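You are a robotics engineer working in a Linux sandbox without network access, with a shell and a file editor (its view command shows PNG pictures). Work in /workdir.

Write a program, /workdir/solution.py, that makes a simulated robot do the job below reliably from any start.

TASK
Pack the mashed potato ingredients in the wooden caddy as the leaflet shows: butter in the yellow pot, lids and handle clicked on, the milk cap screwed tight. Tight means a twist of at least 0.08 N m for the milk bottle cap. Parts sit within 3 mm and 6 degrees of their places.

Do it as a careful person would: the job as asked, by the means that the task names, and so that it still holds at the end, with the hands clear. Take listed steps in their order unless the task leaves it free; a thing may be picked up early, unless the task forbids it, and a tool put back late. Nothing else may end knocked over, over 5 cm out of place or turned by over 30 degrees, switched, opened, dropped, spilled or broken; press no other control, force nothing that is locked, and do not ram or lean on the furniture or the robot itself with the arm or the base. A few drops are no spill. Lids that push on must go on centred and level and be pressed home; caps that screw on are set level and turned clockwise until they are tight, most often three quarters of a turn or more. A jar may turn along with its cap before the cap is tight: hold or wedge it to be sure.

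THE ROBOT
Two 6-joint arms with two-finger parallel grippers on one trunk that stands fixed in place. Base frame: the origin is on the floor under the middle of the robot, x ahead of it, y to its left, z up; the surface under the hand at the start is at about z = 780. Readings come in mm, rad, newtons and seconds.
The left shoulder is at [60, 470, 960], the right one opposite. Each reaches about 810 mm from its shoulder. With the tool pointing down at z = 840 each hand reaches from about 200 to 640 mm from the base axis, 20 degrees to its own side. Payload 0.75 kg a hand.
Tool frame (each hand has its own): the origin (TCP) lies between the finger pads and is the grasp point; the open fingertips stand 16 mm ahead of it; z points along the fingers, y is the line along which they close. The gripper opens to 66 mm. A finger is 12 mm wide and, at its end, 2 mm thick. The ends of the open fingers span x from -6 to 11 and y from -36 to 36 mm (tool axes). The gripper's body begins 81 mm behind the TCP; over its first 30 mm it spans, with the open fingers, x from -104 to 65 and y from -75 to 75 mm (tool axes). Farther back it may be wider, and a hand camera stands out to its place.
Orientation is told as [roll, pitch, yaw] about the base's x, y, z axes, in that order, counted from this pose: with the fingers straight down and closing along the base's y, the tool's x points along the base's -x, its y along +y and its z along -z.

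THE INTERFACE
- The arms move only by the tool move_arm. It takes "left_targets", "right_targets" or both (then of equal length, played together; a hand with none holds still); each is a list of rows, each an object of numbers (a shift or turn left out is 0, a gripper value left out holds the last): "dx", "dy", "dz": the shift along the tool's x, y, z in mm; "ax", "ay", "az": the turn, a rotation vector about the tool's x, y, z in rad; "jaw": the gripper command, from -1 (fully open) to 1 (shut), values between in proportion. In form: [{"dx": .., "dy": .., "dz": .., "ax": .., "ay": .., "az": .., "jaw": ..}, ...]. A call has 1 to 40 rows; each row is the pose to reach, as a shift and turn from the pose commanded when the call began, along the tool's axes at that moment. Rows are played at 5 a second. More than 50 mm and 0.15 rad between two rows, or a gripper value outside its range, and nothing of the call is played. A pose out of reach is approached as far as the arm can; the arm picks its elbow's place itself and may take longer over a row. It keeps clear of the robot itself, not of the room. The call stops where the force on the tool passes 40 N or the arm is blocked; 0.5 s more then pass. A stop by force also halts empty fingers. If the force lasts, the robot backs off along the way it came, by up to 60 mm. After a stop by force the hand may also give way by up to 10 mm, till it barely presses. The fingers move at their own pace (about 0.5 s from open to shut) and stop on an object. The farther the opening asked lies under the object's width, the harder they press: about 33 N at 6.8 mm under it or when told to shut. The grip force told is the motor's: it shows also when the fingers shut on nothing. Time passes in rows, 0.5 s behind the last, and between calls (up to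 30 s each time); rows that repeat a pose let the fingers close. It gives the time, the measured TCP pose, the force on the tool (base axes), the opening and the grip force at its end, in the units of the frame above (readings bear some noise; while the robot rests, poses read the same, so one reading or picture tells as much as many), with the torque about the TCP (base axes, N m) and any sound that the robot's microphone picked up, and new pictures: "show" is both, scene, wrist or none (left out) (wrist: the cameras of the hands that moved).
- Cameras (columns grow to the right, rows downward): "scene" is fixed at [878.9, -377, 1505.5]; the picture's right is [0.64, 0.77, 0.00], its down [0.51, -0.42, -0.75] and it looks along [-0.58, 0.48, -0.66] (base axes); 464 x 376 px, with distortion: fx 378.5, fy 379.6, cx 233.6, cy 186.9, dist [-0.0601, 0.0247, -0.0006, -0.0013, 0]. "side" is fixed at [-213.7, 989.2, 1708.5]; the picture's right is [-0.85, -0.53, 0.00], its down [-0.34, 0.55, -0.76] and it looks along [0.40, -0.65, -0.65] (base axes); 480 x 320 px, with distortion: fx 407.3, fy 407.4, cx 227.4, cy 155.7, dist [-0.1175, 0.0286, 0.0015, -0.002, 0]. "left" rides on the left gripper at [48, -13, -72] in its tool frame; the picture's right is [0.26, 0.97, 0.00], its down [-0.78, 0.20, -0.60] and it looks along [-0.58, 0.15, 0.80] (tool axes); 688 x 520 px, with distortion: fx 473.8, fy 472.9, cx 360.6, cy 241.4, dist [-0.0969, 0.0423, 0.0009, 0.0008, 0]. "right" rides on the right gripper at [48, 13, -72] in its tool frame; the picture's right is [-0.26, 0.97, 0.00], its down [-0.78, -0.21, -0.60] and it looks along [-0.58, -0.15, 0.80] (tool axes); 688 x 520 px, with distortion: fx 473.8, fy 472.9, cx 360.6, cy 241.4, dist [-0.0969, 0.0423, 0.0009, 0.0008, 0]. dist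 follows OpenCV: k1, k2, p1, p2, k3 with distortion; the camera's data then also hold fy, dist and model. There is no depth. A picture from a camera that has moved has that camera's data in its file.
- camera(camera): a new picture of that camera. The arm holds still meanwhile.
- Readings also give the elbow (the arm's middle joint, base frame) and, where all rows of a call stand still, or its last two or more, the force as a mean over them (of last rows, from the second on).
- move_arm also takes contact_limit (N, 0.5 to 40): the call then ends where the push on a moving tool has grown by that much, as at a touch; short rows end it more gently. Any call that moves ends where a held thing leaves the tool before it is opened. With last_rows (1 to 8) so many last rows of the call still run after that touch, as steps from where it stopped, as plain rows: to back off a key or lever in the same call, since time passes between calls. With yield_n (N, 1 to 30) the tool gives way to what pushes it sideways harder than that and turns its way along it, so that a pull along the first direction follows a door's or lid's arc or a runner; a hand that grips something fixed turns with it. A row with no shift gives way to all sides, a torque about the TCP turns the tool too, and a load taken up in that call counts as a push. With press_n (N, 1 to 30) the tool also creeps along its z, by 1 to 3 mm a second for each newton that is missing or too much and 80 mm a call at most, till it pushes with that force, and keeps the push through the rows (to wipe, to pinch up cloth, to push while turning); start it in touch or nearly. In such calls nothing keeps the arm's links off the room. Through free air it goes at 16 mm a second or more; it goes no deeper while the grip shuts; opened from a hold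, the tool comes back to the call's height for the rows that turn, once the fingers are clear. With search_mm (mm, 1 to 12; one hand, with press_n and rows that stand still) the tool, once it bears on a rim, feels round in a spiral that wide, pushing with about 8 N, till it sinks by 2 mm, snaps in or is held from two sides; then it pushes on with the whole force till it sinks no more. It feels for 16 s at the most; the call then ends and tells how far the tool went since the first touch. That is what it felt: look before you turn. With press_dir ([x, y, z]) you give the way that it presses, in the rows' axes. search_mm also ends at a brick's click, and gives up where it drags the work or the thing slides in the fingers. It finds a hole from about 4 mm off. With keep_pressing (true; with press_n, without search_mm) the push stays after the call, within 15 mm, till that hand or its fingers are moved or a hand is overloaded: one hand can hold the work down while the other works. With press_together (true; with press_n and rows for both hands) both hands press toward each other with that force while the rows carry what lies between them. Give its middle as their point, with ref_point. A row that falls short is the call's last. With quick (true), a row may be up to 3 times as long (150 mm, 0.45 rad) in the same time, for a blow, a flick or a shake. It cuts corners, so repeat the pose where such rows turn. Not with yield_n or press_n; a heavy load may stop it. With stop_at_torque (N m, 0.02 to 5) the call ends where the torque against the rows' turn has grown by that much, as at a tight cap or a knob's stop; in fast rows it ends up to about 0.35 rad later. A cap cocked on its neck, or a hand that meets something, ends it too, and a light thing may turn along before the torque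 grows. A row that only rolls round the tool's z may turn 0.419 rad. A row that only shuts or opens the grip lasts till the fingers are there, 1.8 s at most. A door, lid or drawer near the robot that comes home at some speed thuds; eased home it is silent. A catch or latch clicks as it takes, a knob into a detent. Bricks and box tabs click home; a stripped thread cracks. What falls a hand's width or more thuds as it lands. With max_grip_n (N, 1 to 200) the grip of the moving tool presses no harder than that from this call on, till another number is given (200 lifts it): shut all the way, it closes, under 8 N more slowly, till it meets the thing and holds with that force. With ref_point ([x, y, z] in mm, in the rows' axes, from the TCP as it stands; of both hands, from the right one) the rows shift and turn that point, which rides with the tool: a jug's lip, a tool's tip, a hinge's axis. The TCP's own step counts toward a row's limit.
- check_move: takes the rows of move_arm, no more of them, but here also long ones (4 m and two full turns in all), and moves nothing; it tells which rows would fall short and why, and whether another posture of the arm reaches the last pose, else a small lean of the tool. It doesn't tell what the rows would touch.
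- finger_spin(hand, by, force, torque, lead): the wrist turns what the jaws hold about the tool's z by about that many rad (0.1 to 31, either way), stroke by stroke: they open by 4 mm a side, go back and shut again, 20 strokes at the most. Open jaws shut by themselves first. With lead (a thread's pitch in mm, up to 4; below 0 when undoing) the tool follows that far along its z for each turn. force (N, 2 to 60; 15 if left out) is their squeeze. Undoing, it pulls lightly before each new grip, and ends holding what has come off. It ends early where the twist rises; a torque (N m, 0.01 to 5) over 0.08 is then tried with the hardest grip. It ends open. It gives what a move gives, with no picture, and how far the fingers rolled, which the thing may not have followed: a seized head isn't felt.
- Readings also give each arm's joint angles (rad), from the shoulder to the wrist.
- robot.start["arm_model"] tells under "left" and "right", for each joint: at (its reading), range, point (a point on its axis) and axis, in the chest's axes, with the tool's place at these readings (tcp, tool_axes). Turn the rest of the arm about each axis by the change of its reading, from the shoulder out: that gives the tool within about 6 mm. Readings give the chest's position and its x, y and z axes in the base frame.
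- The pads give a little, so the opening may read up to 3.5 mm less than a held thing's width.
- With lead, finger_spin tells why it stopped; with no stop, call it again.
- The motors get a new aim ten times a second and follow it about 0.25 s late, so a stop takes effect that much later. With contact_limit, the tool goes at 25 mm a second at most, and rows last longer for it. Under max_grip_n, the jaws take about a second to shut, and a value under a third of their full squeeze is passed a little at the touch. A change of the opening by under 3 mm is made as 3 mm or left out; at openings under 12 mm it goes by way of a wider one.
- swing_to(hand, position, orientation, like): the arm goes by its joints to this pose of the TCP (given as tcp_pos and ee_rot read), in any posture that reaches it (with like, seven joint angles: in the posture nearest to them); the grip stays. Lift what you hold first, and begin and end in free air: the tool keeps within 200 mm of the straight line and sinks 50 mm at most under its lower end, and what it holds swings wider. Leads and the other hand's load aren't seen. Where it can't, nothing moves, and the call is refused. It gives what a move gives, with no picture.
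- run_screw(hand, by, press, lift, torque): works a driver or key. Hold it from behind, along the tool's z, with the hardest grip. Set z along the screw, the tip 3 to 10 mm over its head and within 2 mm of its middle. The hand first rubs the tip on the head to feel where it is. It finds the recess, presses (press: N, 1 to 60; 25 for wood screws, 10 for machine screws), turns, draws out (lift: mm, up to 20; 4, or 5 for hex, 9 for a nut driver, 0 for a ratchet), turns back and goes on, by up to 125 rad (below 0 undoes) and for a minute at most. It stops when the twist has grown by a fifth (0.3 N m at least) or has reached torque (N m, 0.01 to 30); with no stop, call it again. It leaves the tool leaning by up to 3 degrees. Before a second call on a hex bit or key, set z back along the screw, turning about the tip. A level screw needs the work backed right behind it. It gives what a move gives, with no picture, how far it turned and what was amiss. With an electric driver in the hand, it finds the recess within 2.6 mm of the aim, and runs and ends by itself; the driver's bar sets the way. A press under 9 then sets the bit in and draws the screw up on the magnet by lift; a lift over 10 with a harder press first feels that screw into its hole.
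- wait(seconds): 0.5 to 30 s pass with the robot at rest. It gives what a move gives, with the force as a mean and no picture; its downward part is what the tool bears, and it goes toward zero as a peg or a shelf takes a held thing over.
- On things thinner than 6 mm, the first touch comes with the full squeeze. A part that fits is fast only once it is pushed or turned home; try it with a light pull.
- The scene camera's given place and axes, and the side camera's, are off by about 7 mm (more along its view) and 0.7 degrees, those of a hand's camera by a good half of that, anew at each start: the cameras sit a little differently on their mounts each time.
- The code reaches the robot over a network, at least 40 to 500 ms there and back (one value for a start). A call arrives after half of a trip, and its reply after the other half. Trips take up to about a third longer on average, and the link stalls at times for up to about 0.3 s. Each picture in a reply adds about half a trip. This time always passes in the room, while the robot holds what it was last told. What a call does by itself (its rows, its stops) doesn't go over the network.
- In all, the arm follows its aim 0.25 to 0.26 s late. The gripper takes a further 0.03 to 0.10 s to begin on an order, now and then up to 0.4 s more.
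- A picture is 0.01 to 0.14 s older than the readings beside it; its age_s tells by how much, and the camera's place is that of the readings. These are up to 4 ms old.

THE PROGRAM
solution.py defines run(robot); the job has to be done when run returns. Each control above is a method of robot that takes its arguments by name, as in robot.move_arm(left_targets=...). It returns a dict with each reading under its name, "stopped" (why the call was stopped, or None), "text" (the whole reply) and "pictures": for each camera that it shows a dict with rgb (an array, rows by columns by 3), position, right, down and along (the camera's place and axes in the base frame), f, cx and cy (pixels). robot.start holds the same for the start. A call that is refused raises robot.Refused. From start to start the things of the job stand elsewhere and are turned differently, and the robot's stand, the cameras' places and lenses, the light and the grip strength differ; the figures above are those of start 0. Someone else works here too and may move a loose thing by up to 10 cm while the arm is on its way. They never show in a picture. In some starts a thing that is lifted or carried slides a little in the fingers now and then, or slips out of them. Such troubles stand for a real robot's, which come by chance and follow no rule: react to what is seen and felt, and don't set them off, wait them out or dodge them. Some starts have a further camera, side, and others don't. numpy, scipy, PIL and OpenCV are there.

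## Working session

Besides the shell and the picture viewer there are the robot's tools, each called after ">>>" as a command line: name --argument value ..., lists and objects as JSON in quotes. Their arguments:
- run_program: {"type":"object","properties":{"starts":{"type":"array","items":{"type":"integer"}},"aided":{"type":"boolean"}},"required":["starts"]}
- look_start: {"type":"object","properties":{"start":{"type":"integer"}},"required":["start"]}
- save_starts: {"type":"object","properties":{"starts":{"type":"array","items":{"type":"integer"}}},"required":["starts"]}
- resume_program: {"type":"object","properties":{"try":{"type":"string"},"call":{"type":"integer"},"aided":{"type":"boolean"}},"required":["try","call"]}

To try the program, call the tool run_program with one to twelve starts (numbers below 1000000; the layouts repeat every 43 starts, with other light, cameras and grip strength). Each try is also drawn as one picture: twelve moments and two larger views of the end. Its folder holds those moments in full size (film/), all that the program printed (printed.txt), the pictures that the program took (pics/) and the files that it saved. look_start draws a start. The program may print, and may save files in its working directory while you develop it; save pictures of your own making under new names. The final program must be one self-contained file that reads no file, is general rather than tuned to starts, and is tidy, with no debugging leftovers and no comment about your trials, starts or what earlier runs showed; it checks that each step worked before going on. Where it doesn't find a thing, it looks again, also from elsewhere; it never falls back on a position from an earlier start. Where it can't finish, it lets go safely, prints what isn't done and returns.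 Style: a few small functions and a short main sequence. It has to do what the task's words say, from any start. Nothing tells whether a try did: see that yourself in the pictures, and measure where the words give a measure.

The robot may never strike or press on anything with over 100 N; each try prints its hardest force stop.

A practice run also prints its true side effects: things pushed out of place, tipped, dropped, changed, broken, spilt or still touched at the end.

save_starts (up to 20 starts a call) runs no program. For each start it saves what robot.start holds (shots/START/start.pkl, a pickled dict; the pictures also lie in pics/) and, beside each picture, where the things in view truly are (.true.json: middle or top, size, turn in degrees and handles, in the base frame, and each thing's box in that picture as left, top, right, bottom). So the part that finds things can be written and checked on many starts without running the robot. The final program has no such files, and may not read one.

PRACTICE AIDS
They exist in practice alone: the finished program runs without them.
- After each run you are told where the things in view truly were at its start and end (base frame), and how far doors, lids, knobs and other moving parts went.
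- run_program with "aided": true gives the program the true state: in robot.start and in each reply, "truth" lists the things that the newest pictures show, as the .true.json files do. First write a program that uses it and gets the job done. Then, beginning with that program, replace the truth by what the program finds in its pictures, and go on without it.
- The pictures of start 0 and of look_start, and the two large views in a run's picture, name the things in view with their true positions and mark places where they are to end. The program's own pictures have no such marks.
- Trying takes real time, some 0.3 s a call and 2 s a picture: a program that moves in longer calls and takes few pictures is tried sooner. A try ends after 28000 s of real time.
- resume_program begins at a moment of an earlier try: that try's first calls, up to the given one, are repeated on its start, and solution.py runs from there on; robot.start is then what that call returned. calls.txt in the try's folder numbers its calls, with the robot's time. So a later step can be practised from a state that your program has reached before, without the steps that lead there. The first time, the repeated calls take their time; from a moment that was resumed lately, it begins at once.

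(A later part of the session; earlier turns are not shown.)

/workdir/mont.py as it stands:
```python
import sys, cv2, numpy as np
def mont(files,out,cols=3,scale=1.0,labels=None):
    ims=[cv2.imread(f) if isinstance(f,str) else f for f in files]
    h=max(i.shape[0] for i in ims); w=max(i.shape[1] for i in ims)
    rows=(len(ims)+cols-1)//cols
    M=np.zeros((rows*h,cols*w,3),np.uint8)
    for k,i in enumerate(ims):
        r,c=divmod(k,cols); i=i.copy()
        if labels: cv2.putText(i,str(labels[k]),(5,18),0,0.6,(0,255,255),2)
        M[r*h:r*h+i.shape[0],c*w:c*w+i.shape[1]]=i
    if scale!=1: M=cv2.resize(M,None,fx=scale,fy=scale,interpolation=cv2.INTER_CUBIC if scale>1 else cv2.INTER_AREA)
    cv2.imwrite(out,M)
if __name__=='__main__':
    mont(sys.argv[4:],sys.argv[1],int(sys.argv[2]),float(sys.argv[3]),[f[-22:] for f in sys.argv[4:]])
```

View /workdir/v/a.png

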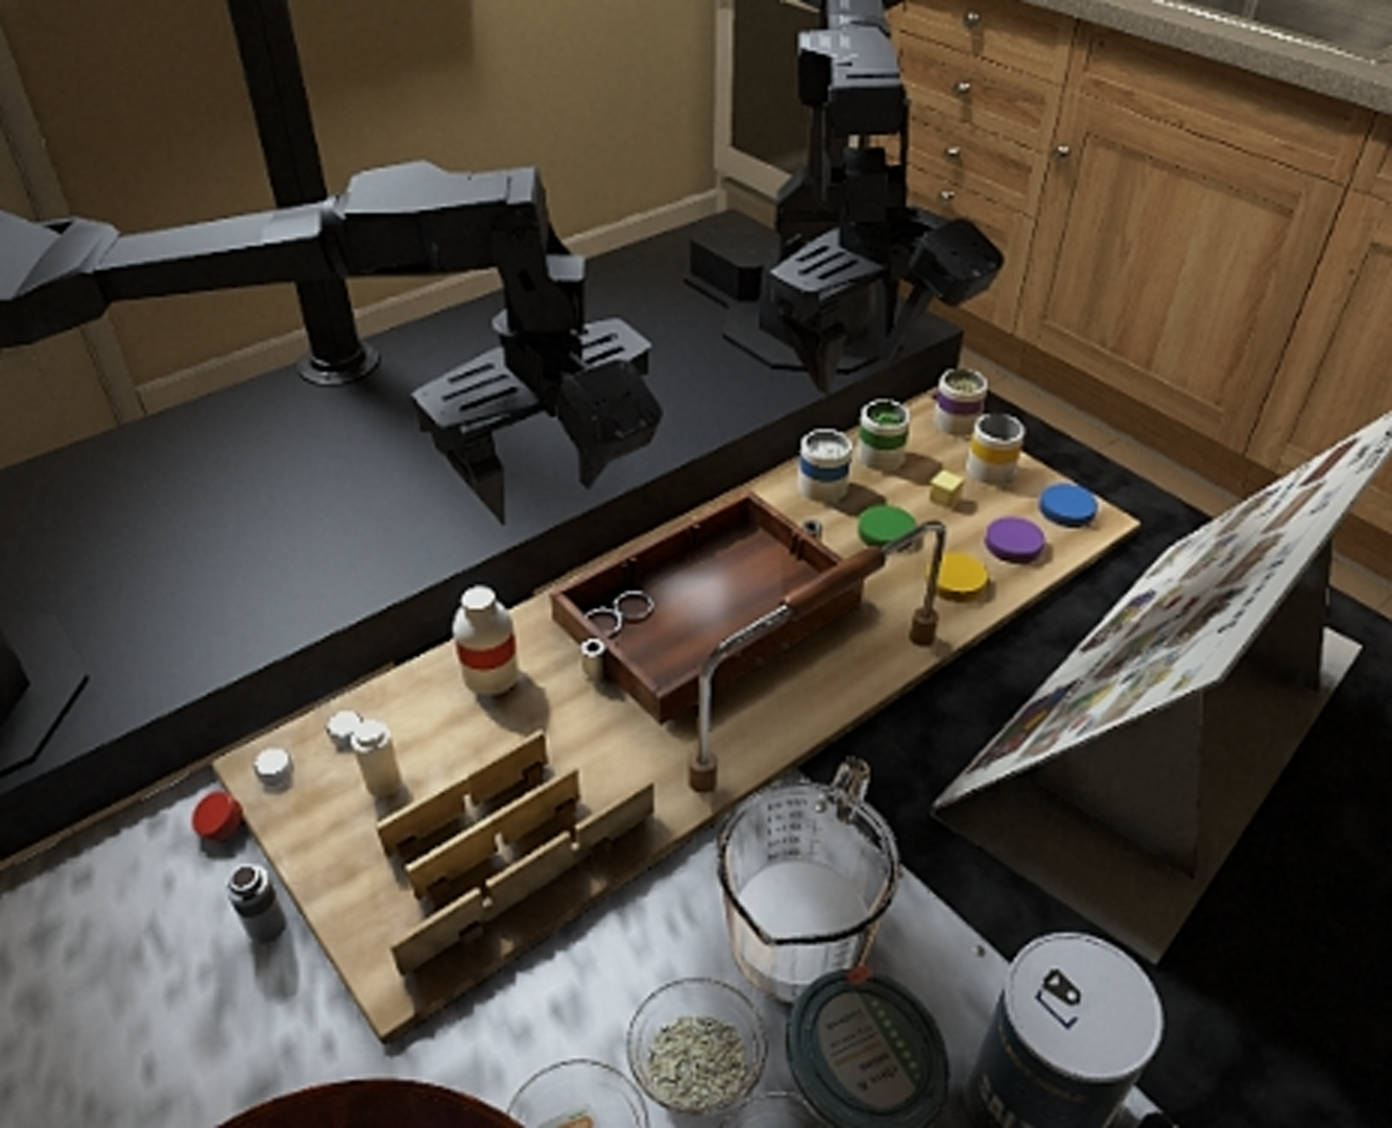

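View /workdir/v/b.png

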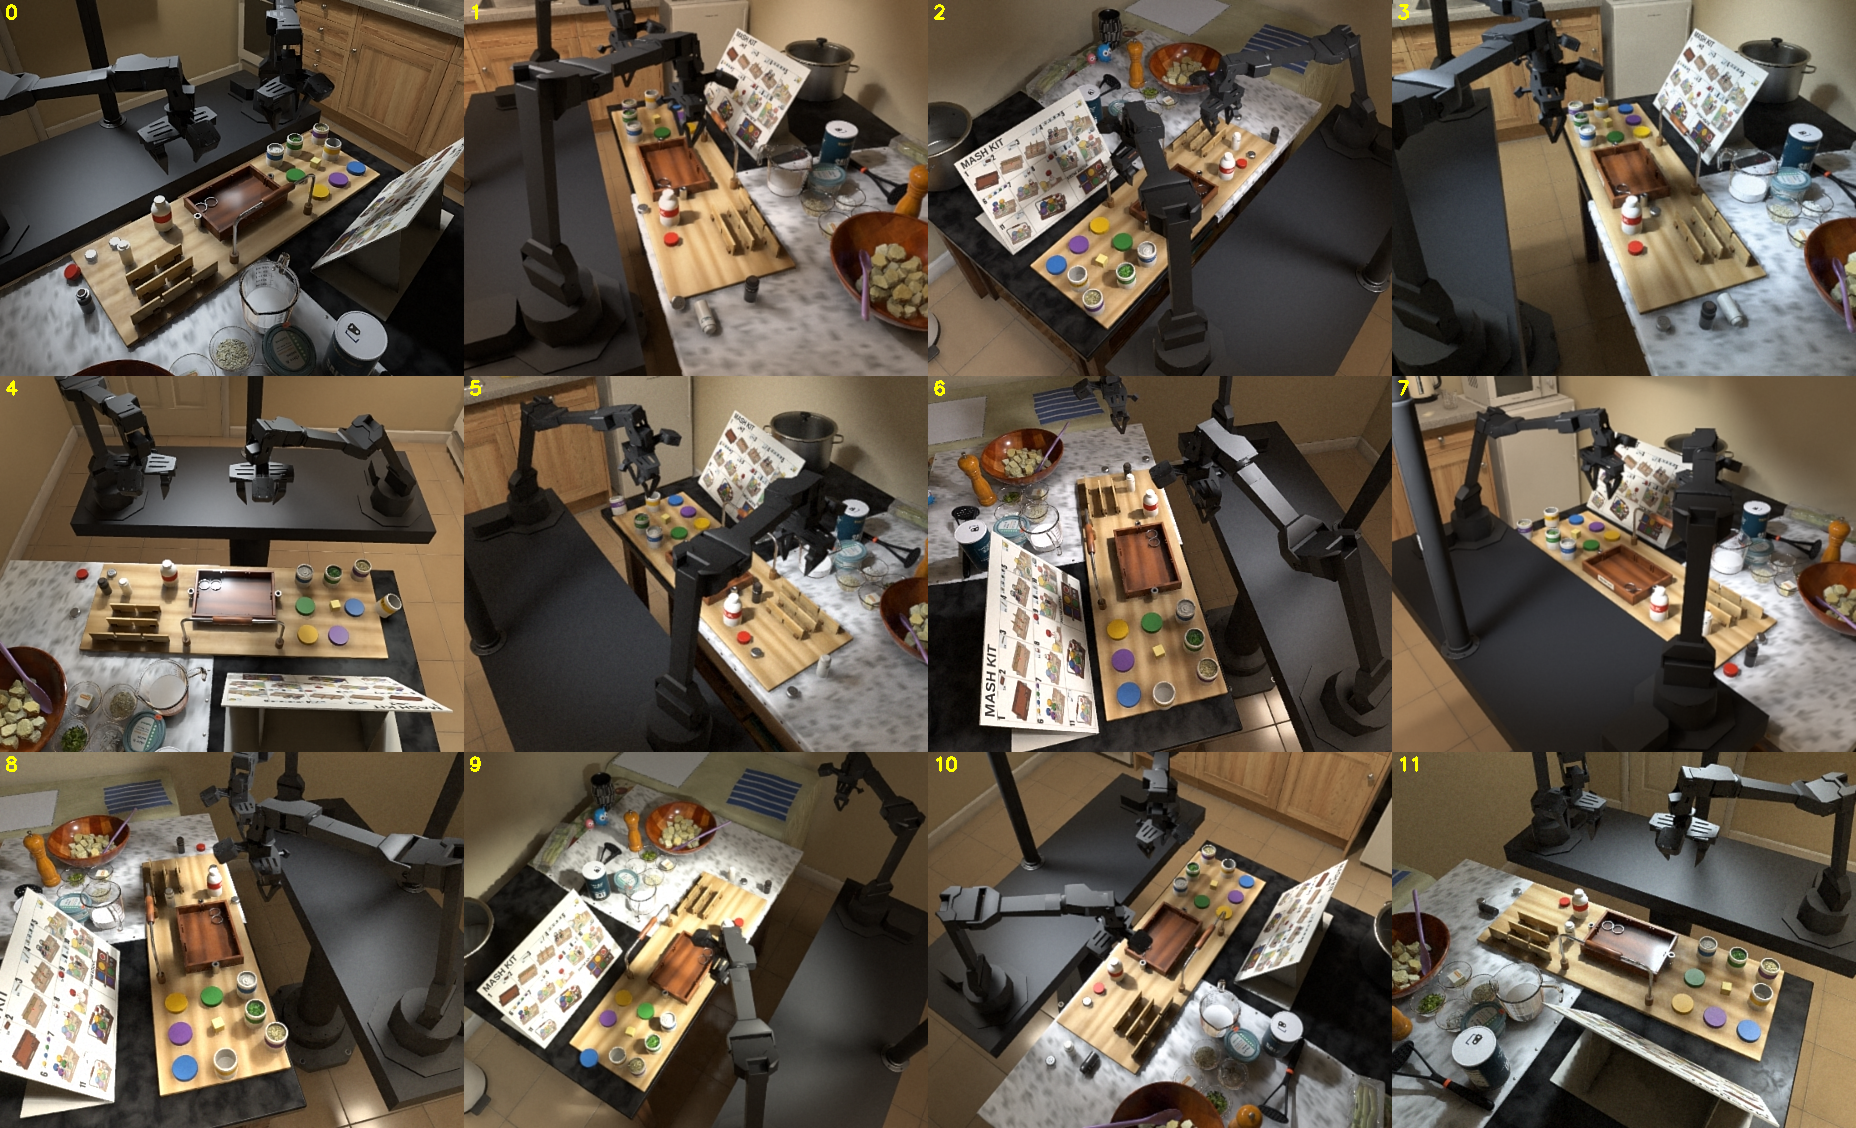

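```bash
cd /workdir; python3 -c "
import json,glob,collections
T=collections.defaultdict(list)
for s in range(30):
    seen={}
    for f in glob.glob('shots/%d/pics/*.true.json'%s):
        for t in json.load(open(f))['things']:
            seen[(t['name'],tuple(t.get('centre',[])))]=t
    for k,t in seen.items(): T[k[0]].append((s,t))
for n,l in T.items():
    print('==',n,l[0][1].get('size'), set(tuple(t['size']) for s,t in l), set(k for s,t in l for k in t))
    print('  '+'; '.join('%d:(%d,%d,%d) y%d t%d'%(s,*t['centre'],t['yaw'],t['tilt']) for s,t in l))
"
```

```text
== long divider [216.0, 5.0, 38.0] {(216.0, 5.0, 38.0)} {'yaw', 'foot_top_z', 'centre', 'tilt', 'size', 'box', 'name'}
  0:(460,-180,811) y-90 t0; 1:(510,-330,811) y-90 t0; 2:(510,-180,811) y-90 t0; 3:(660,-330,811) y-90 t0; 4:(560,-330,811) y-90 t0; 5:(560,-330,811) y-90 t0; 6:(560,-330,811) y-90 t0; 7:(460,-280,811) y-90 t0; 8:(610,-230,811) y-90 t0; 9:(660,-230,811) y-90 t0; 10:(510,-280,811) y-90 t0; 11:(510,-280,811) y-90 t0; 12:(510,-230,811) y-90 t0; 13:(660,-380,811) y-90 t0; 14:(460,-330,811) y-90 t0; 15:(460,-330,811) y-90 t0; 16:(610,-330,811) y-90 t0; 17:(610,-280,811) y-90 t0; 18:(610,-230,811) y-90 t0; 19:(560,-330,811) y-90 t0; 20:(510,-230,811) y-90 t0; 21:(460,-180,811) y-90 t0; 22:(610,-230,811) y-90 t0; 23:(510,-180,811) y-90 t0; 24:(610,-330,811) y-90 t0; 25:(610,-230,811) y-90 t0; 26:(610,-230,811) y-90 t0; 27:(610,-180,811) y-90 t0; 28:(510,-330,811) y-90 t0; 29:(510,-330,811) y-90 t0
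== short divider [142.0, 5.0, 38.0] {(142.0, 5.0, 38.0)} {'yaw', 'foot_top_z', 'centre', 'tilt', 'size', 'box', 'name'}
  0:(415,-180,811) y-90 t0; 0:(370,-180,811) y-90 t0; 1:(465,-330,811) y-90 t0; 1:(420,-330,811) y-90 t0; 2:(465,-180,811) y-90 t0; 2:(420,-180,811) y-90 t0; 3:(615,-330,811) y-90 t0; 3:(570,-330,811) y-90 t0; 4:(515,-330,811) y-90 t0; 4:(470,-330,811) y-90 t0; 5:(515,-330,811) y-90 t0; 5:(470,-330,811) y-90 t0; 6:(515,-330,811) y-90 t0; 6:(470,-330,811) y-90 t0; 7:(415,-280,811) y-90 t0; 7:(370,-280,811) y-90 t0; 8:(565,-230,811) y-90 t0; 8:(520,-230,811) y-90 t0; 9:(615,-230,811) y-90 t0; 9:(570,-230,811) y-90 t0; 10:(465,-280,811) y-90 t0; 10:(420,-280,811) y-90 t0; 11:(465,-280,811) y-90 t0; 11:(420,-280,811) y-90 t0; 12:(465,-230,811) y-90 t0; 12:(420,-230,811) y-90 t0; 13:(615,-380,811) y-90 t0; 13:(570,-380,811) y-90 t0; 14:(415,-330,811) y-90 t0; 14:(370,-330,811) y-90 t0; 15:(415,-330,811) y-90 t0; 15:(370,-330,811) y-90 t0; 16:(565,-330,811) y-90 t0; 16:(520,-330,811) y-90 t0; 17:(565,-280,811) y-90 t0; 17:(520,-280,811) y-90 t0; 18:(565,-230,811) y-90 t0; 18:(520,-230,811) y-90 t0; 19:(515,-330,811) y-90 t0; 19:(470,-330,811) y-90 t0; 20:(465,-230,811) y-90 t0; 20:(420,-230,811) y-90 t0; 21:(415,-180,811) y-90 t0; 21:(370,-180,811) y-90 t0; 22:(565,-230,811) y-90 t0; 22:(520,-230,811) y-90 t0; 23:(465,-180,811) y-90 t0; 23:(420,-180,811) y-90 t0; 24:(565,-330,811) y-90 t0; 24:(520,-330,811) y-90 t0; 25:(565,-230,811) y-90 t0; 25:(520,-230,811) y-90 t0; 26:(565,-230,811) y-90 t0; 26:(520,-230,811) y-90 t0; 27:(565,-180,811) y-90 t0; 27:(520,-180,811) y-90 t0; 28:(465,-330,811) y-90 t0; 28:(420,-330,811) y-90 t0; 29:(465,-330,811) y-90 t0; 29:(420,-330,811) y-90 t0
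== garlic pot [50.0, 50.0, 56.0] {(50.0, 50.0, 56.0)} {'yaw', 'foot_top_z', 'centre', 'tilt', 'size', 'box', 'name'}
  0:(262,501,820) y151 t0; 1:(316,316,820) y-124 t0; 2:(315,499,820) y-2 t0; 3:(453,325,820) y-90 t0; 4:(328,330,820) y-135 t0; 5:(340,390,814) y25 t21; 6:(344,320,820) y-33 t0; 7:(215,406,820) y-81 t0; 8:(374,408,820) y-100 t0; 9:(453,425,820) y-90 t0; 10:(308,395,820) y153 t0; 11:(303,375,820) y-90 t0; 12:(286,422,820) y-9 t0; 13:(469,300,820) y13 t0; 14:(253,325,820) y-90 t0; 15:(274,362,820) y167 t0; 16:(390,388,815) y34 t23; 17:(383,402,820) y155 t0; 18:(387,466,820) y35 t0; 19:(332,340,820) y142 t0; 20:(316,518,805) y180 t90; 21:(245,575,805) y-179 t90; 22:(376,437,820) y1 t0; 23:(271,468,820) y117 t0; 24:(403,325,820) y-90 t0; 25:(380,439,820) y-11 t0; 26:(382,451,820) y-144 t0; 27:(400,503,820) y36 t0; 28:(318,348,820) y43 t0; 29:(280,355,820) y22 t0
== celery leaves pot [50.0, 50.0, 56.0] {(50.0, 50.0, 56.0)} {'yaw', 'foot_top_z', 'centre', 'tilt', 'size', 'box', 'name'}
  0:(253,390,820) y-90 t0; 1:(303,240,820) y-90 t0; 2:(303,390,820) y-90 t0; 3:(453,240,820) y-90 t0; 4:(353,240,820) y-90 t0; 5:(353,240,820) y-90 t0; 6:(353,240,820) y-90 t0; 7:(253,290,820) y-90 t0; 8:(403,340,820) y-90 t0; 9:(453,340,820) y-90 t0; 10:(303,290,820) y-90 t0; 11:(303,290,820) y-90 t0; 12:(303,340,820) y-90 t0; 13:(453,190,820) y-90 t0; 14:(253,240,820) y-90 t0; 15:(253,240,820) y-90 t0; 16:(403,240,820) y-90 t0; 17:(403,290,820) y-90 t0; 18:(403,340,820) y-90 t0; 19:(353,240,820) y-90 t0; 20:(303,340,820) y-90 t0; 21:(253,390,820) y-90 t0; 22:(403,340,820) y-90 t0; 23:(303,390,820) y-90 t0; 24:(403,240,820) y-90 t0; 25:(403,340,820) y-90 t0; 26:(403,340,820) y-90 t0; 27:(403,390,820) y-90 t0; 28:(303,240,820) y-90 t0; 29:(303,240,820) y-90 t0
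== cream cheese pot [50.0, 50.0, 56.0] {(50.0, 50.0, 56.0)} {'yaw', 'foot_top_z', 'centre', 'tilt', 'size', 'box', 'name'}
  0:(253,305,820) y-90 t0; 1:(303,155,820) y-90 t0; 2:(303,305,820) y-90 t0; 3:(453,155,820) y-90 t0; 4:(353,155,820) y-90 t0; 5:(353,155,820) y-90 t0; 6:(353,155,820) y-90 t0; 7:(253,205,820) y-90 t0; 8:(403,255,820) y-90 t0; 9:(453,255,820) y-90 t0; 10:(303,205,820) y-90 t0; 11:(303,205,820) y-90 t0; 12:(303,255,820) y-90 t0; 13:(453,105,820) y-90 t0; 14:(253,155,820) y-90 t0; 15:(253,155,820) y-90 t0; 16:(403,155,820) y-90 t0; 17:(403,205,820) y-90 t0; 18:(403,255,820) y-90 t0; 19:(353,155,820) y-90 t0; 20:(303,255,820) y-90 t0; 21:(253,305,820) y-90 t0; 22:(403,255,820) y-90 t0; 23:(386,519,820) y5 t0; 24:(403,155,820) y-90 t0; 25:(403,255,820) y-90 t0; 26:(403,255,820) y-90 t0; 27:(403,305,820) y-90 t0; 28:(303,155,820) y-90 t0; 29:(303,155,820) y-90 t0
== butter pot [50.0, 50.0, 56.0] {(50.0, 50.0, 56.0)} {'yaw', 'foot_top_z', 'centre', 'tilt', 'size', 'box', 'name'}
  0:(342,464,820) y167 t0; 1:(407,363,820) y64 t0; 2:(393,475,820) y-90 t0; 3:(543,325,820) y-90 t0; 4:(444,390,814) y-27 t21; 5:(447,332,820) y90 t0; 6:(455,351,820) y156 t0; 7:(332,419,820) y21 t0; 8:(495,444,820) y-7 t0; 9:(521,430,820) y-77 t0; 10:(403,373,820) y67 t0; 11:(393,375,820) y-90 t0; 12:(385,415,820) y-55 t0; 13:(559,275,820) y-164 t0; 14:(355,337,820) y-53 t0; 15:(343,325,820) y-90 t0; 16:(493,325,820) y-90 t0; 17:(485,389,820) y-128 t0; 18:(479,463,820) y-124 t0; 19:(429,334,820) y25 t0; 20:(393,425,820) y-90 t0; 21:(335,514,820) y-19 t0; 22:(517,459,820) y89 t0; 23:(415,450,820) y-2 t0; 24:(470,332,820) y168 t0; 25:(481,452,820) y-123 t0; 26:(498,446,820) y-75 t0; 27:(488,509,820) y125 t0; 28:(405,338,820) y-11 t0; 29:(385,360,820) y-53 t0
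== butter cube [25.0, 25.0, 25.0] {(25.0, 25.0, 25.0)} {'yaw', 'foot_top_z', 'centre', 'tilt', 'size', 'box', 'name'}
  0:(343,390,804) y-78 t0; 1:(393,240,804) y-78 t0; 2:(393,390,804) y-78 t0; 3:(543,240,804) y-78 t0; 4:(443,240,804) y-78 t0; 5:(443,240,804) y-78 t0; 6:(443,240,804) y-78 t0; 7:(343,290,804) y-78 t0; 8:(493,340,804) y-78 t0; 9:(543,340,804) y-78 t0; 10:(393,290,804) y-78 t0; 11:(393,290,804) y-78 t0; 12:(393,340,804) y-78 t0; 13:(543,190,804) y-78 t0; 14:(343,240,804) y-78 t0; 15:(343,240,804) y-78 t0; 16:(493,240,804) y-78 t0; 17:(493,290,804) y-78 t0; 18:(493,340,804) y-78 t0; 19:(443,240,804) y-78 t0; 20:(538,209,804) y88 t0; 21:(343,390,804) y-78 t0; 22:(493,340,804) y-78 t0; 23:(393,390,804) y-78 t0; 24:(493,240,804) y-78 t0; 25:(493,340,804) y-78 t0; 26:(493,340,804) y-78 t0; 27:(493,390,804) y-78 t0; 28:(393,240,804) y-78 t0; 29:(393,240,804) y-78 t0
== small milk bottle [48.0, 48.0, 91.0] {(48.0, 48.0, 91.0)} {'yaw', 'foot_top_z', 'centre', 'tilt', 'size', 'box', 'name'}
  0:(263,-95,837) y-90 t0; 1:(313,-245,837) y-90 t0; 2:(313,-95,837) y-90 t0; 3:(463,-245,837) y-90 t0; 4:(363,-245,837) y-90 t0; 5:(363,-245,837) y-90 t0; 6:(363,-245,837) y-90 t0; 7:(263,-195,837) y-90 t0; 8:(413,-145,837) y-90 t0; 9:(463,-145,837) y-90 t0; 10:(313,-195,837) y-90 t0; 11:(313,-195,837) y-90 t0; 12:(313,-145,837) y-90 t0; 13:(463,-295,837) y-90 t0; 14:(263,-245,837) y-90 t0; 15:(263,-245,837) y-90 t0; 16:(413,-245,837) y-90 t0; 17:(413,-195,837) y-90 t0; 18:(413,-145,837) y-90 t0; 19:(363,-245,837) y-90 t0; 20:(313,-145,837) y-90 t0; 21:(263,-95,837) y-90 t0; 22:(434,-415,825) y-13 t0; 23:(313,-95,837) y-90 t0; 24:(413,-245,837) y-90 t0; 25:(413,-145,837) y-90 t0; 26:(413,-145,837) y-90 t0; 27:(413,-95,837) y-90 t0; 28:(313,-245,837) y-90 t0; 29:(313,-245,837) y-90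 t0
== salt shaker [28.0, 28.0, 63.0] {(28.0, 28.0, 63.0)} {'yaw', 'foot_top_z', 'centre', 'tilt', 'size', 'box', 'name'}
  0:(308,-220,823) y-90 t0; 1:(309,-527,794) y180 t90; 2:(358,-220,823) y-90 t0; 3:(573,-522,794) y178 t90; 4:(408,-370,823) y-90 t0; 5:(449,-499,811) y17 t0; 6:(408,-370,823) y-90 t0; 7:(308,-320,823) y-90 t0; 8:(559,-115,823) y-175 t0; 9:(580,-399,811) y92 t0; 10:(349,-466,811) y82 t0; 11:(416,-167,823) y128 t0; 12:(358,-270,823) y-90 t0; 13:(508,-420,823) y-90 t0; 14:(308,-370,823) y-90 t0; 15:(276,-522,794) y-177 t90; 16:(476,-222,823) y-86 t0; 17:(480,-174,823) y-88 t0; 18:(357,-9,823) y-103 t0; 19:(408,-370,823) y-90 t0; 20:(262,-401,811) y-152 t0; 21:(308,-220,823) y-90 t0; 22:(577,-117,823) y-66 t0; 23:(358,-220,823) y-90 t0; 24:(458,-370,823) y-90 t0; 25:(458,-270,823) y-90 t0; 26:(458,-270,823) y-90 t0; 27:(504,-68,823) y-34 t0; 28:(404,-495,811) y84 t0; 29:(447,-526,794) y-178 t90
== pepper shaker [28.0, 28.0, 63.0] {(28.0, 28.0, 63.0)} {'yaw', 'foot_top_z', 'centre', 'tilt', 'size', 'box', 'name'}
  0:(361,-343,811) y-156 t0; 1:(415,-506,811) y-58 t0; 2:(278,-337,811) y-5 t0; 3:(518,-527,811) y108 t0; 4:(408,-432,823) y-90 t0; 5:(464,-222,823) y-86 t0; 6:(408,-432,823) y-90 t0; 7:(314,-459,811) y36 t0; 8:(492,-419,811) y-144 t0; 9:(429,-414,811) y-175 t0; 10:(415,-466,794) y0 t90; 11:(430,-469,794) y-179 t90; 12:(322,-410,811) y14 t0; 13:(530,-562,811) y-125 t0; 14:(348,-512,811) y-116 t0; 15:(318,-515,811) y160 t0; 16:(359,-490,811) y8 t0; 17:(458,-382,823) y-90 t0; 18:(368,-421,794) y-179 t90; 19:(492,-492,811) y165 t0; 20:(325,-396,811) y152 t0; 21:(328,-356,811) y-133 t0; 22:(458,-332,823) y-90 t0; 23:(334,-355,811) y95 t0; 24:(450,-490,811) y39 t0; 25:(358,-422,794) y-3 t90; 26:(458,-332,823) y-90 t0; 27:(569,-376,794) y-177 t90; 28:(358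,-432,823) y-90 t0; 29:(371,-494,811) y164 t0
== purple pot lid [56.0, 56.0, 13.0] {(56.0, 56.0, 13.0)} {'yaw', 'foot_top_z', 'centre', 'tilt', 'size', 'box', 'name'}
  0:(433,390,798) y-90 t0; 1:(483,240,798) y-90 t0; 2:(483,390,798) y-90 t0; 3:(633,240,798) y-90 t0; 4:(533,240,798) y-90 t0; 5:(533,240,798) y-90 t0; 6:(533,240,798) y-90 t0; 7:(433,290,798) y-90 t0; 8:(583,340,798) y-90 t0; 9:(633,340,798) y-90 t0; 10:(483,290,798) y-90 t0; 11:(483,290,798) y-90 t0; 12:(483,340,798) y-90 t0; 13:(633,190,798) y-90 t0; 14:(433,240,798) y-90 t0; 15:(433,240,798) y-90 t0; 16:(583,240,798) y-90 t0; 17:(583,290,798) y-90 t0; 18:(583,340,798) y-90 t0; 19:(533,240,798) y-90 t0; 20:(483,340,798) y-90 t0; 21:(433,390,798) y-90 t0; 22:(583,340,798) y-90 t0; 23:(483,390,798) y-90 t0; 24:(583,240,798) y-90 t0; 25:(583,340,798) y-90 t0; 26:(583,340,798) y-90 t0; 27:(583,390,798) y-90 t0; 28:(483,240,798) y-90 t0; 29:(483,240,798) y-90 t0
== green pot lid [56.0, 56.0, 13.0] {(56.0, 56.0, 13.0)} {'yaw', 'foot_top_z', 'centre', 'tilt', 'size', 'box', 'name'}
  0:(343,305,798) y-90 t0; 1:(393,155,798) y-90 t0; 2:(393,305,798) y-90 t0; 3:(543,155,798) y-90 t0; 4:(443,155,798) y-90 t0; 5:(443,155,798) y-90 t0; 6:(443,155,798) y-90 t0; 7:(343,205,798) y-90 t0; 8:(493,255,798) y-90 t0; 9:(543,255,798) y-90 t0; 10:(393,205,798) y-90 t0; 11:(393,205,798) y-90 t0; 12:(393,255,798) y-90 t0; 13:(543,105,798) y-90 t0; 14:(343,155,798) y-90 t0; 15:(343,155,798) y-90 t0; 16:(493,155,798) y-90 t0; 17:(493,205,798) y-90 t0; 18:(493,255,798) y-90 t0; 19:(443,155,798) y-90 t0; 20:(393,255,798) y-90 t0; 21:(343,305,798) y-90 t0; 22:(493,255,798) y-90 t0; 23:(393,305,798) y-90 t0; 24:(493,155,798) y-90 t0; 25:(493,255,798) y-90 t0; 26:(493,255,798) y-90 t0; 27:(493,305,798) y-90 t0; 28:(393,155,798) y-90 t0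; 29:(393,155,798) y-90 t0
== blue pot lid [56.0, 56.0, 13.0] {(56.0, 56.0, 13.0)} {'yaw', 'foot_top_z', 'centre', 'tilt', 'size', 'box', 'name'}
  0:(433,475,798) y-90 t0; 1:(483,325,798) y-90 t0; 2:(483,475,798) y-90 t0; 3:(633,325,798) y-90 t0; 4:(444,298,798) y-178 t0; 5:(533,325,798) y-90 t0; 6:(533,325,798) y-90 t0; 7:(410,379,798) y-3 t0; 8:(583,425,798) y-90 t0; 9:(606,475,797) y127 t24; 10:(483,375,798) y-90 t0; 11:(483,375,798) y-90 t0; 12:(483,466,798) y101 t0; 13:(633,275,798) y-90 t0; 14:(433,325,798) y-90 t0; 15:(423,378,796) y47 t21; 16:(582,375,797) y-75 t23; 17:(586,391,798) y-30 t0; 18:(572,453,798) y160 t0; 19:(533,325,798) y-90 t0; 20:(486,465,798) y-26 t0; 21:(426,506,798) y-152 t0; 22:(583,425,798) y-90 t0; 23:(483,475,798) y-90 t0; 24:(550,332,798) y-96 t0; 25:(572,446,798) y-33 t0; 26:(596,479,796) y163 t20; 27:(583,475,798) y-90 t0; 28:(483,325,798) y-90 t0; 29:(490,355,798) y173 t0
== yellow pot lid [56.0, 56.0, 13.0] {(56.0, 56.0, 13.0)} {'yaw', 'foot_top_z', 'centre', 'tilt', 'size', 'box', 'name'}
  0:(433,305,798) y-90 t0; 1:(483,155,798) y-90 t0; 2:(483,305,798) y-90 t0; 3:(633,155,798) y-90 t0; 4:(533,155,798) y-90 t0; 5:(533,155,798) y-90 t0; 6:(533,155,798) y-90 t0; 7:(433,205,798) y-90 t0; 8:(583,255,798) y-90 t0; 9:(633,255,798) y-90 t0; 10:(483,205,798) y-90 t0; 11:(483,205,798) y-90 t0; 12:(483,255,798) y-90 t0; 13:(633,105,798) y-90 t0; 14:(433,155,798) y-90 t0; 15:(433,155,798) y-90 t0; 16:(583,155,798) y-90 t0; 17:(583,205,798) y-90 t0; 18:(583,255,798) y-90 t0; 19:(533,155,798) y-90 t0; 20:(483,255,798) y-90 t0; 21:(433,305,798) y-90 t0; 22:(583,255,798) y-90 t0; 23:(483,305,798) y-90 t0; 24:(583,155,798) y-90 t0; 25:(583,255,798) y-90 t0; 26:(583,255,798) y-90 t0; 27:(583,305,798) y-90 t0; 28:(483,155,798) y-90 t0; 29:(483,155,798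) y-90 t0
== milk bottle cap [35.0, 35.0, 15.0] {(35.0, 35.0, 15.0)} {'yaw', 'foot_top_z', 'centre', 'tilt', 'size', 'box', 'name'}
  0:(259,-335,794) y-33 t23; 1:(298,-315,799) y-90 t0; 2:(298,-165,799) y-90 t0; 3:(448,-315,799) y-90 t0; 4:(345,-529,787) y-155 t0; 5:(348,-315,799) y-90 t0; 6:(348,-315,799) y-90 t0; 7:(257,-446,787) y-36 t0; 8:(417,-422,787) y137 t0; 9:(448,-215,799) y-90 t0; 10:(298,-265,799) y-90 t0; 11:(298,-265,799) y-90 t0; 12:(298,-215,799) y-90 t0; 13:(465,-549,787) y-131 t0; 14:(271,-501,787) y51 t0; 15:(248,-315,799) y-90 t0; 16:(398,-315,799) y-90 t0; 17:(398,-265,799) y-90 t0; 18:(398,-215,799) y-90 t0; 19:(348,-315,799) y-90 t0; 20:(412,-119,799) y-82 t0; 21:(248,-165,799) y-90 t0; 22:(398,-215,799) y-90 t0; 23:(298,-165,799) y-90 t0; 24:(398,-315,799) y-90 t0; 25:(398,-215,799) y-90 t0; 26:(398,-215,799) y-90 t0; 27:(398,-165,799) y-90 t0; 28:(298,-508,787) y-126 t0; 29:(298,-315,799) y-90 t0
```

>>> look_start --start 3

```text
time: 0.0
left_tcp_pos: [331.2, 124.6, 1008.2]
left_ee_rot: [0.01, 0.009, -0.002]
left_force: [-0.8, 0.0, 0.5]
left_torque: [-0.03, 0.03, 0.0]
left_finger_gap: 66.0
left_finger_force: 0.0
left_joint angles: [0.906, 0.29, 0.0, 1.358, 0.0, 1.51, 0.902]
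left_elbow: [147.9, 358.0, 1231.0]
right_tcp_pos: [318.2, -155.1, 1043.6]
right_ee_rot: [-0.01, 0.007, 0.002]
right_force: [0.2, -0.3, 0.4]
right_torque: [-0.01, -0.02, 0.01]
right_finger_gap: 66.0
right_finger_force: 0.0
right_joint angles: [0.885, 0.171, 0.0, 1.405, 0.0, 1.578, 0.881]
right_elbow: [130.1, -384.9, 1245.1]
chest position: [0.0, -0.0, 960.2]
chest axes: [[1.0, -0.0002, 0.0], [0.0002, 1.0, 0.0], [0.0, 0.0, 1.0]]
pictures: runs/003_start3/pics/000_scene.png, runs/003_start3/pics/000_right.png, runs/003_start3/pics/000_left.png, runs/003_start3/pics/000_side.png
```

```bash
cd /workdir; ls -R runs; python3 -c "
from mont import *
mont(['runs/003_start3/pics/000_%s.png'%c for c in ['scene','side','left','right']],'v/a.png',2,1.3)
mont(['shots/%d/pics/000_left.png'%i for i in [0,2,7,11,14,15]],'v/b.png',3,1,[0,2,7,11,14,15])
"
```

```text
runs:
003_start3

runs/003_start3:
pics

runs/003_start3/pics:
000_left.json
000_left.png
000_right.json
000_right.png
000_scene.json
000_scene.png
000_side.json
000_side.png
```

View /workdir/v/a.png

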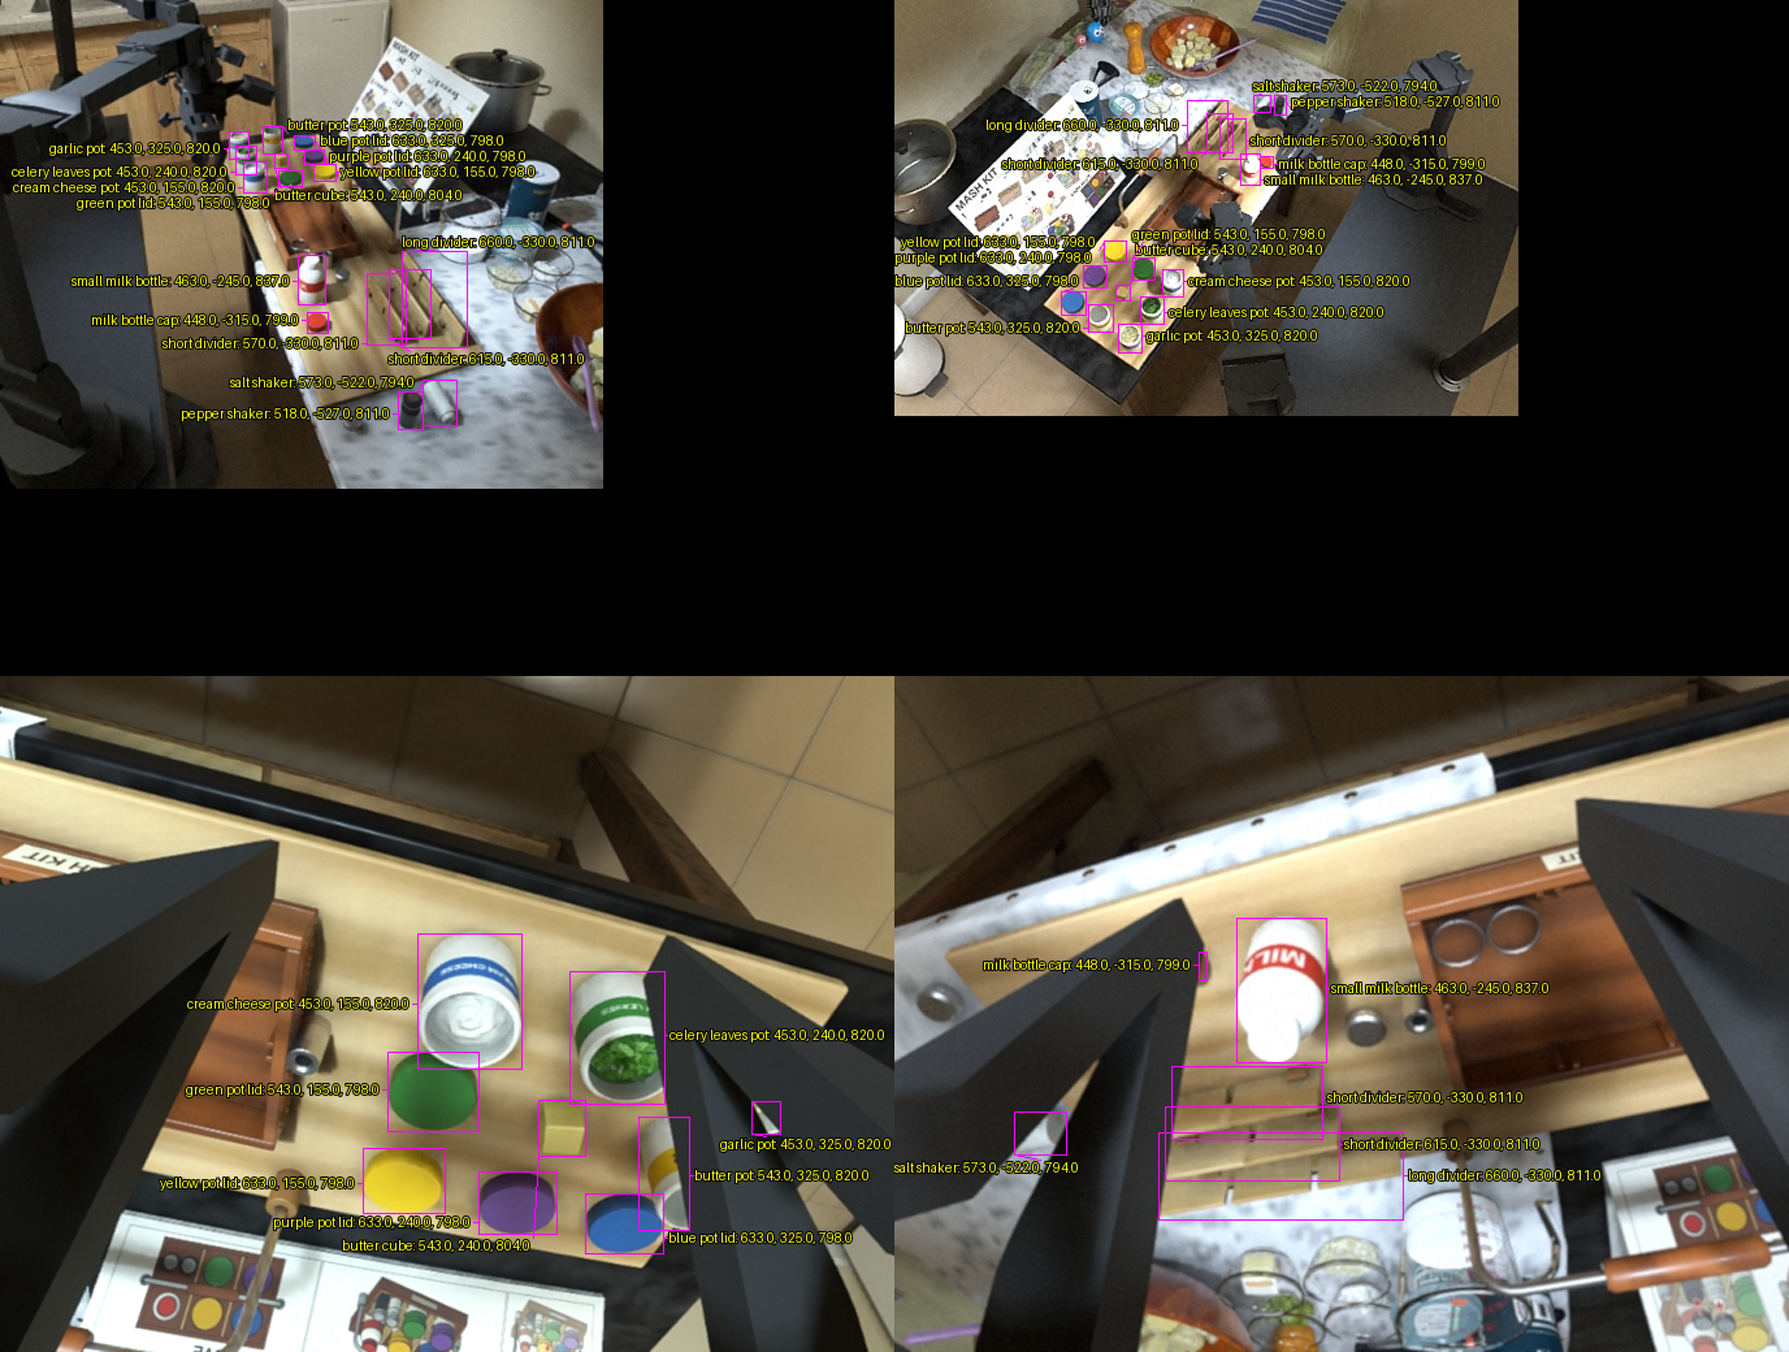

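View /workdir/v/b.png

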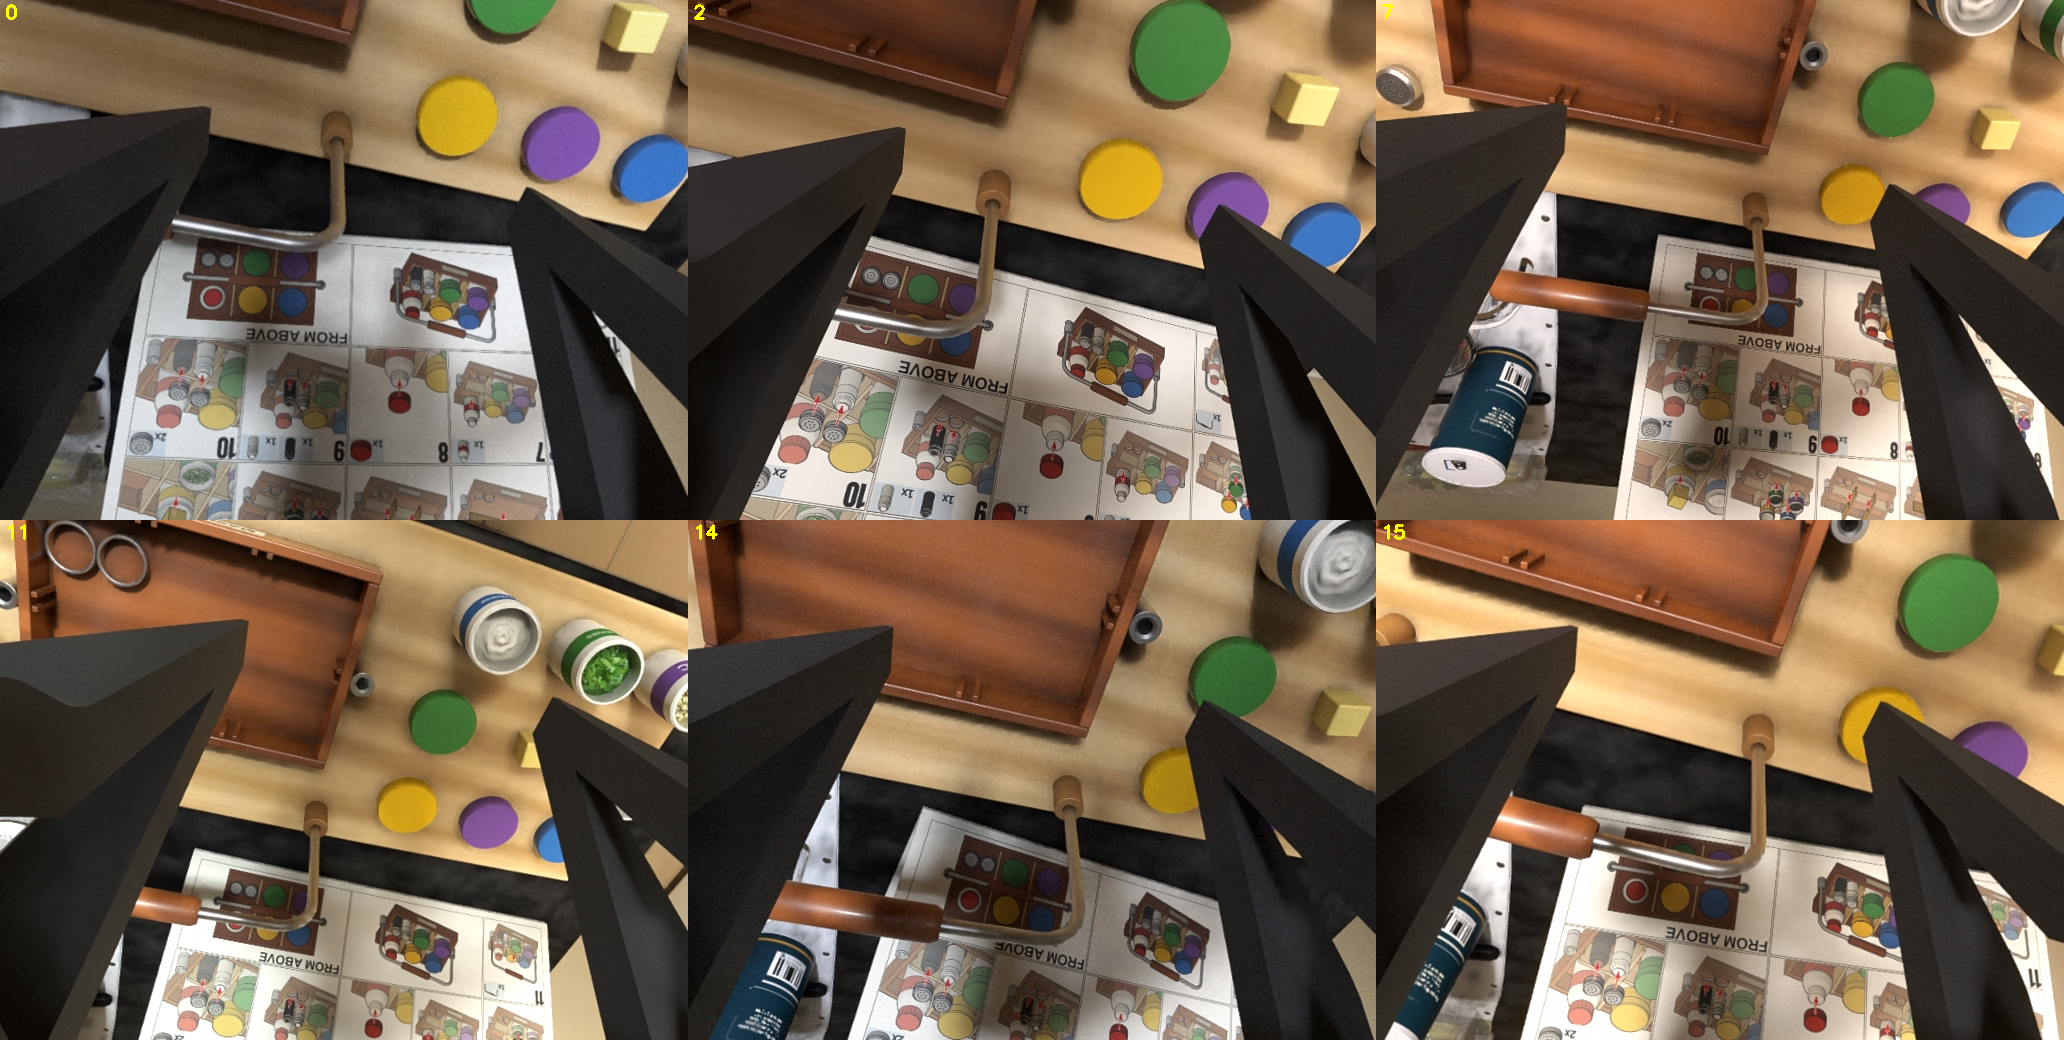

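```bash
cd /workdir; cat > solution.py <<'E'
import numpy as np, cv2
from scipy.spatial.transform import Rotation as Rot
R0=np.diag([-1.,1,-1])
def ori(r,p,y): return Rot.from_euler('xyz',[r,p,y]).as_matrix()@R0
class Arm:
    def __init__(s,robot,h):
        s.r=robot; s.h=h
        s.p=np.array(robot.start[h+'_tcp_pos']); s.R=ori(0,0,0)
    def go(s,p,R,show='wrist',**kw):
        d=s.R.T@(np.array(p)-s.p); a=Rot.from_matrix(s.R.T@R).as_rotvec()
        n=int(max(np.linalg.norm(d)/30,np.linalg.norm(a)/0.1))+1
        rows=[dict(zip(['dx','dy','dz','ax','ay','az'],map(float,np.r_[d,a]*min(k/n,1)))) for k in range(1,n+3)]
        o=s.r.move_arm(**{s.h+'_targets':rows},show=show,**kw)
        s.p=np.array(p,float); s.R=R
        print(p,o['text'])
        return o
def run(robot):
    print([a for a in dir(robot) if not a.startswith('_')])
    L=Arm(robot,'left'); R=Arm(robot,'right')
    L.go([420,250,1120],ori(0,-0.4,-0.2))
    L.go([450,330,1120],ori(0,-0.5,-0.2))
    L.go([500,330,1080],ori(0,-0.5,-0.2))
    L.go([500,230,1080],ori(0,-0.5,-0.2))
    L.go([470,230,1020],ori(0,-0.4,-0.2))
    L.go([470,330,1020],ori(0,-0.4,-0.2))
    o=L.go([300,200,1020],ori(0,0.4,0))
    print({k:type(v) for k,v in o.items()})
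    L.go([300,100,1000],ori(0,0.4,0))
    R.go([330,-200,1000],ori(0,0.4,0))
    R.go([330,-200,920],ori(0,0.0,0))
    R.go([330,-160,920],ori(0,-0.3,0))
    print(robot.check_move(right_targets=[dict(dx=-400.)]))
    print(robot.wait(seconds=1))
    print(robot.camera(camera='scene').keys())
E
```

```text
(no output)
```

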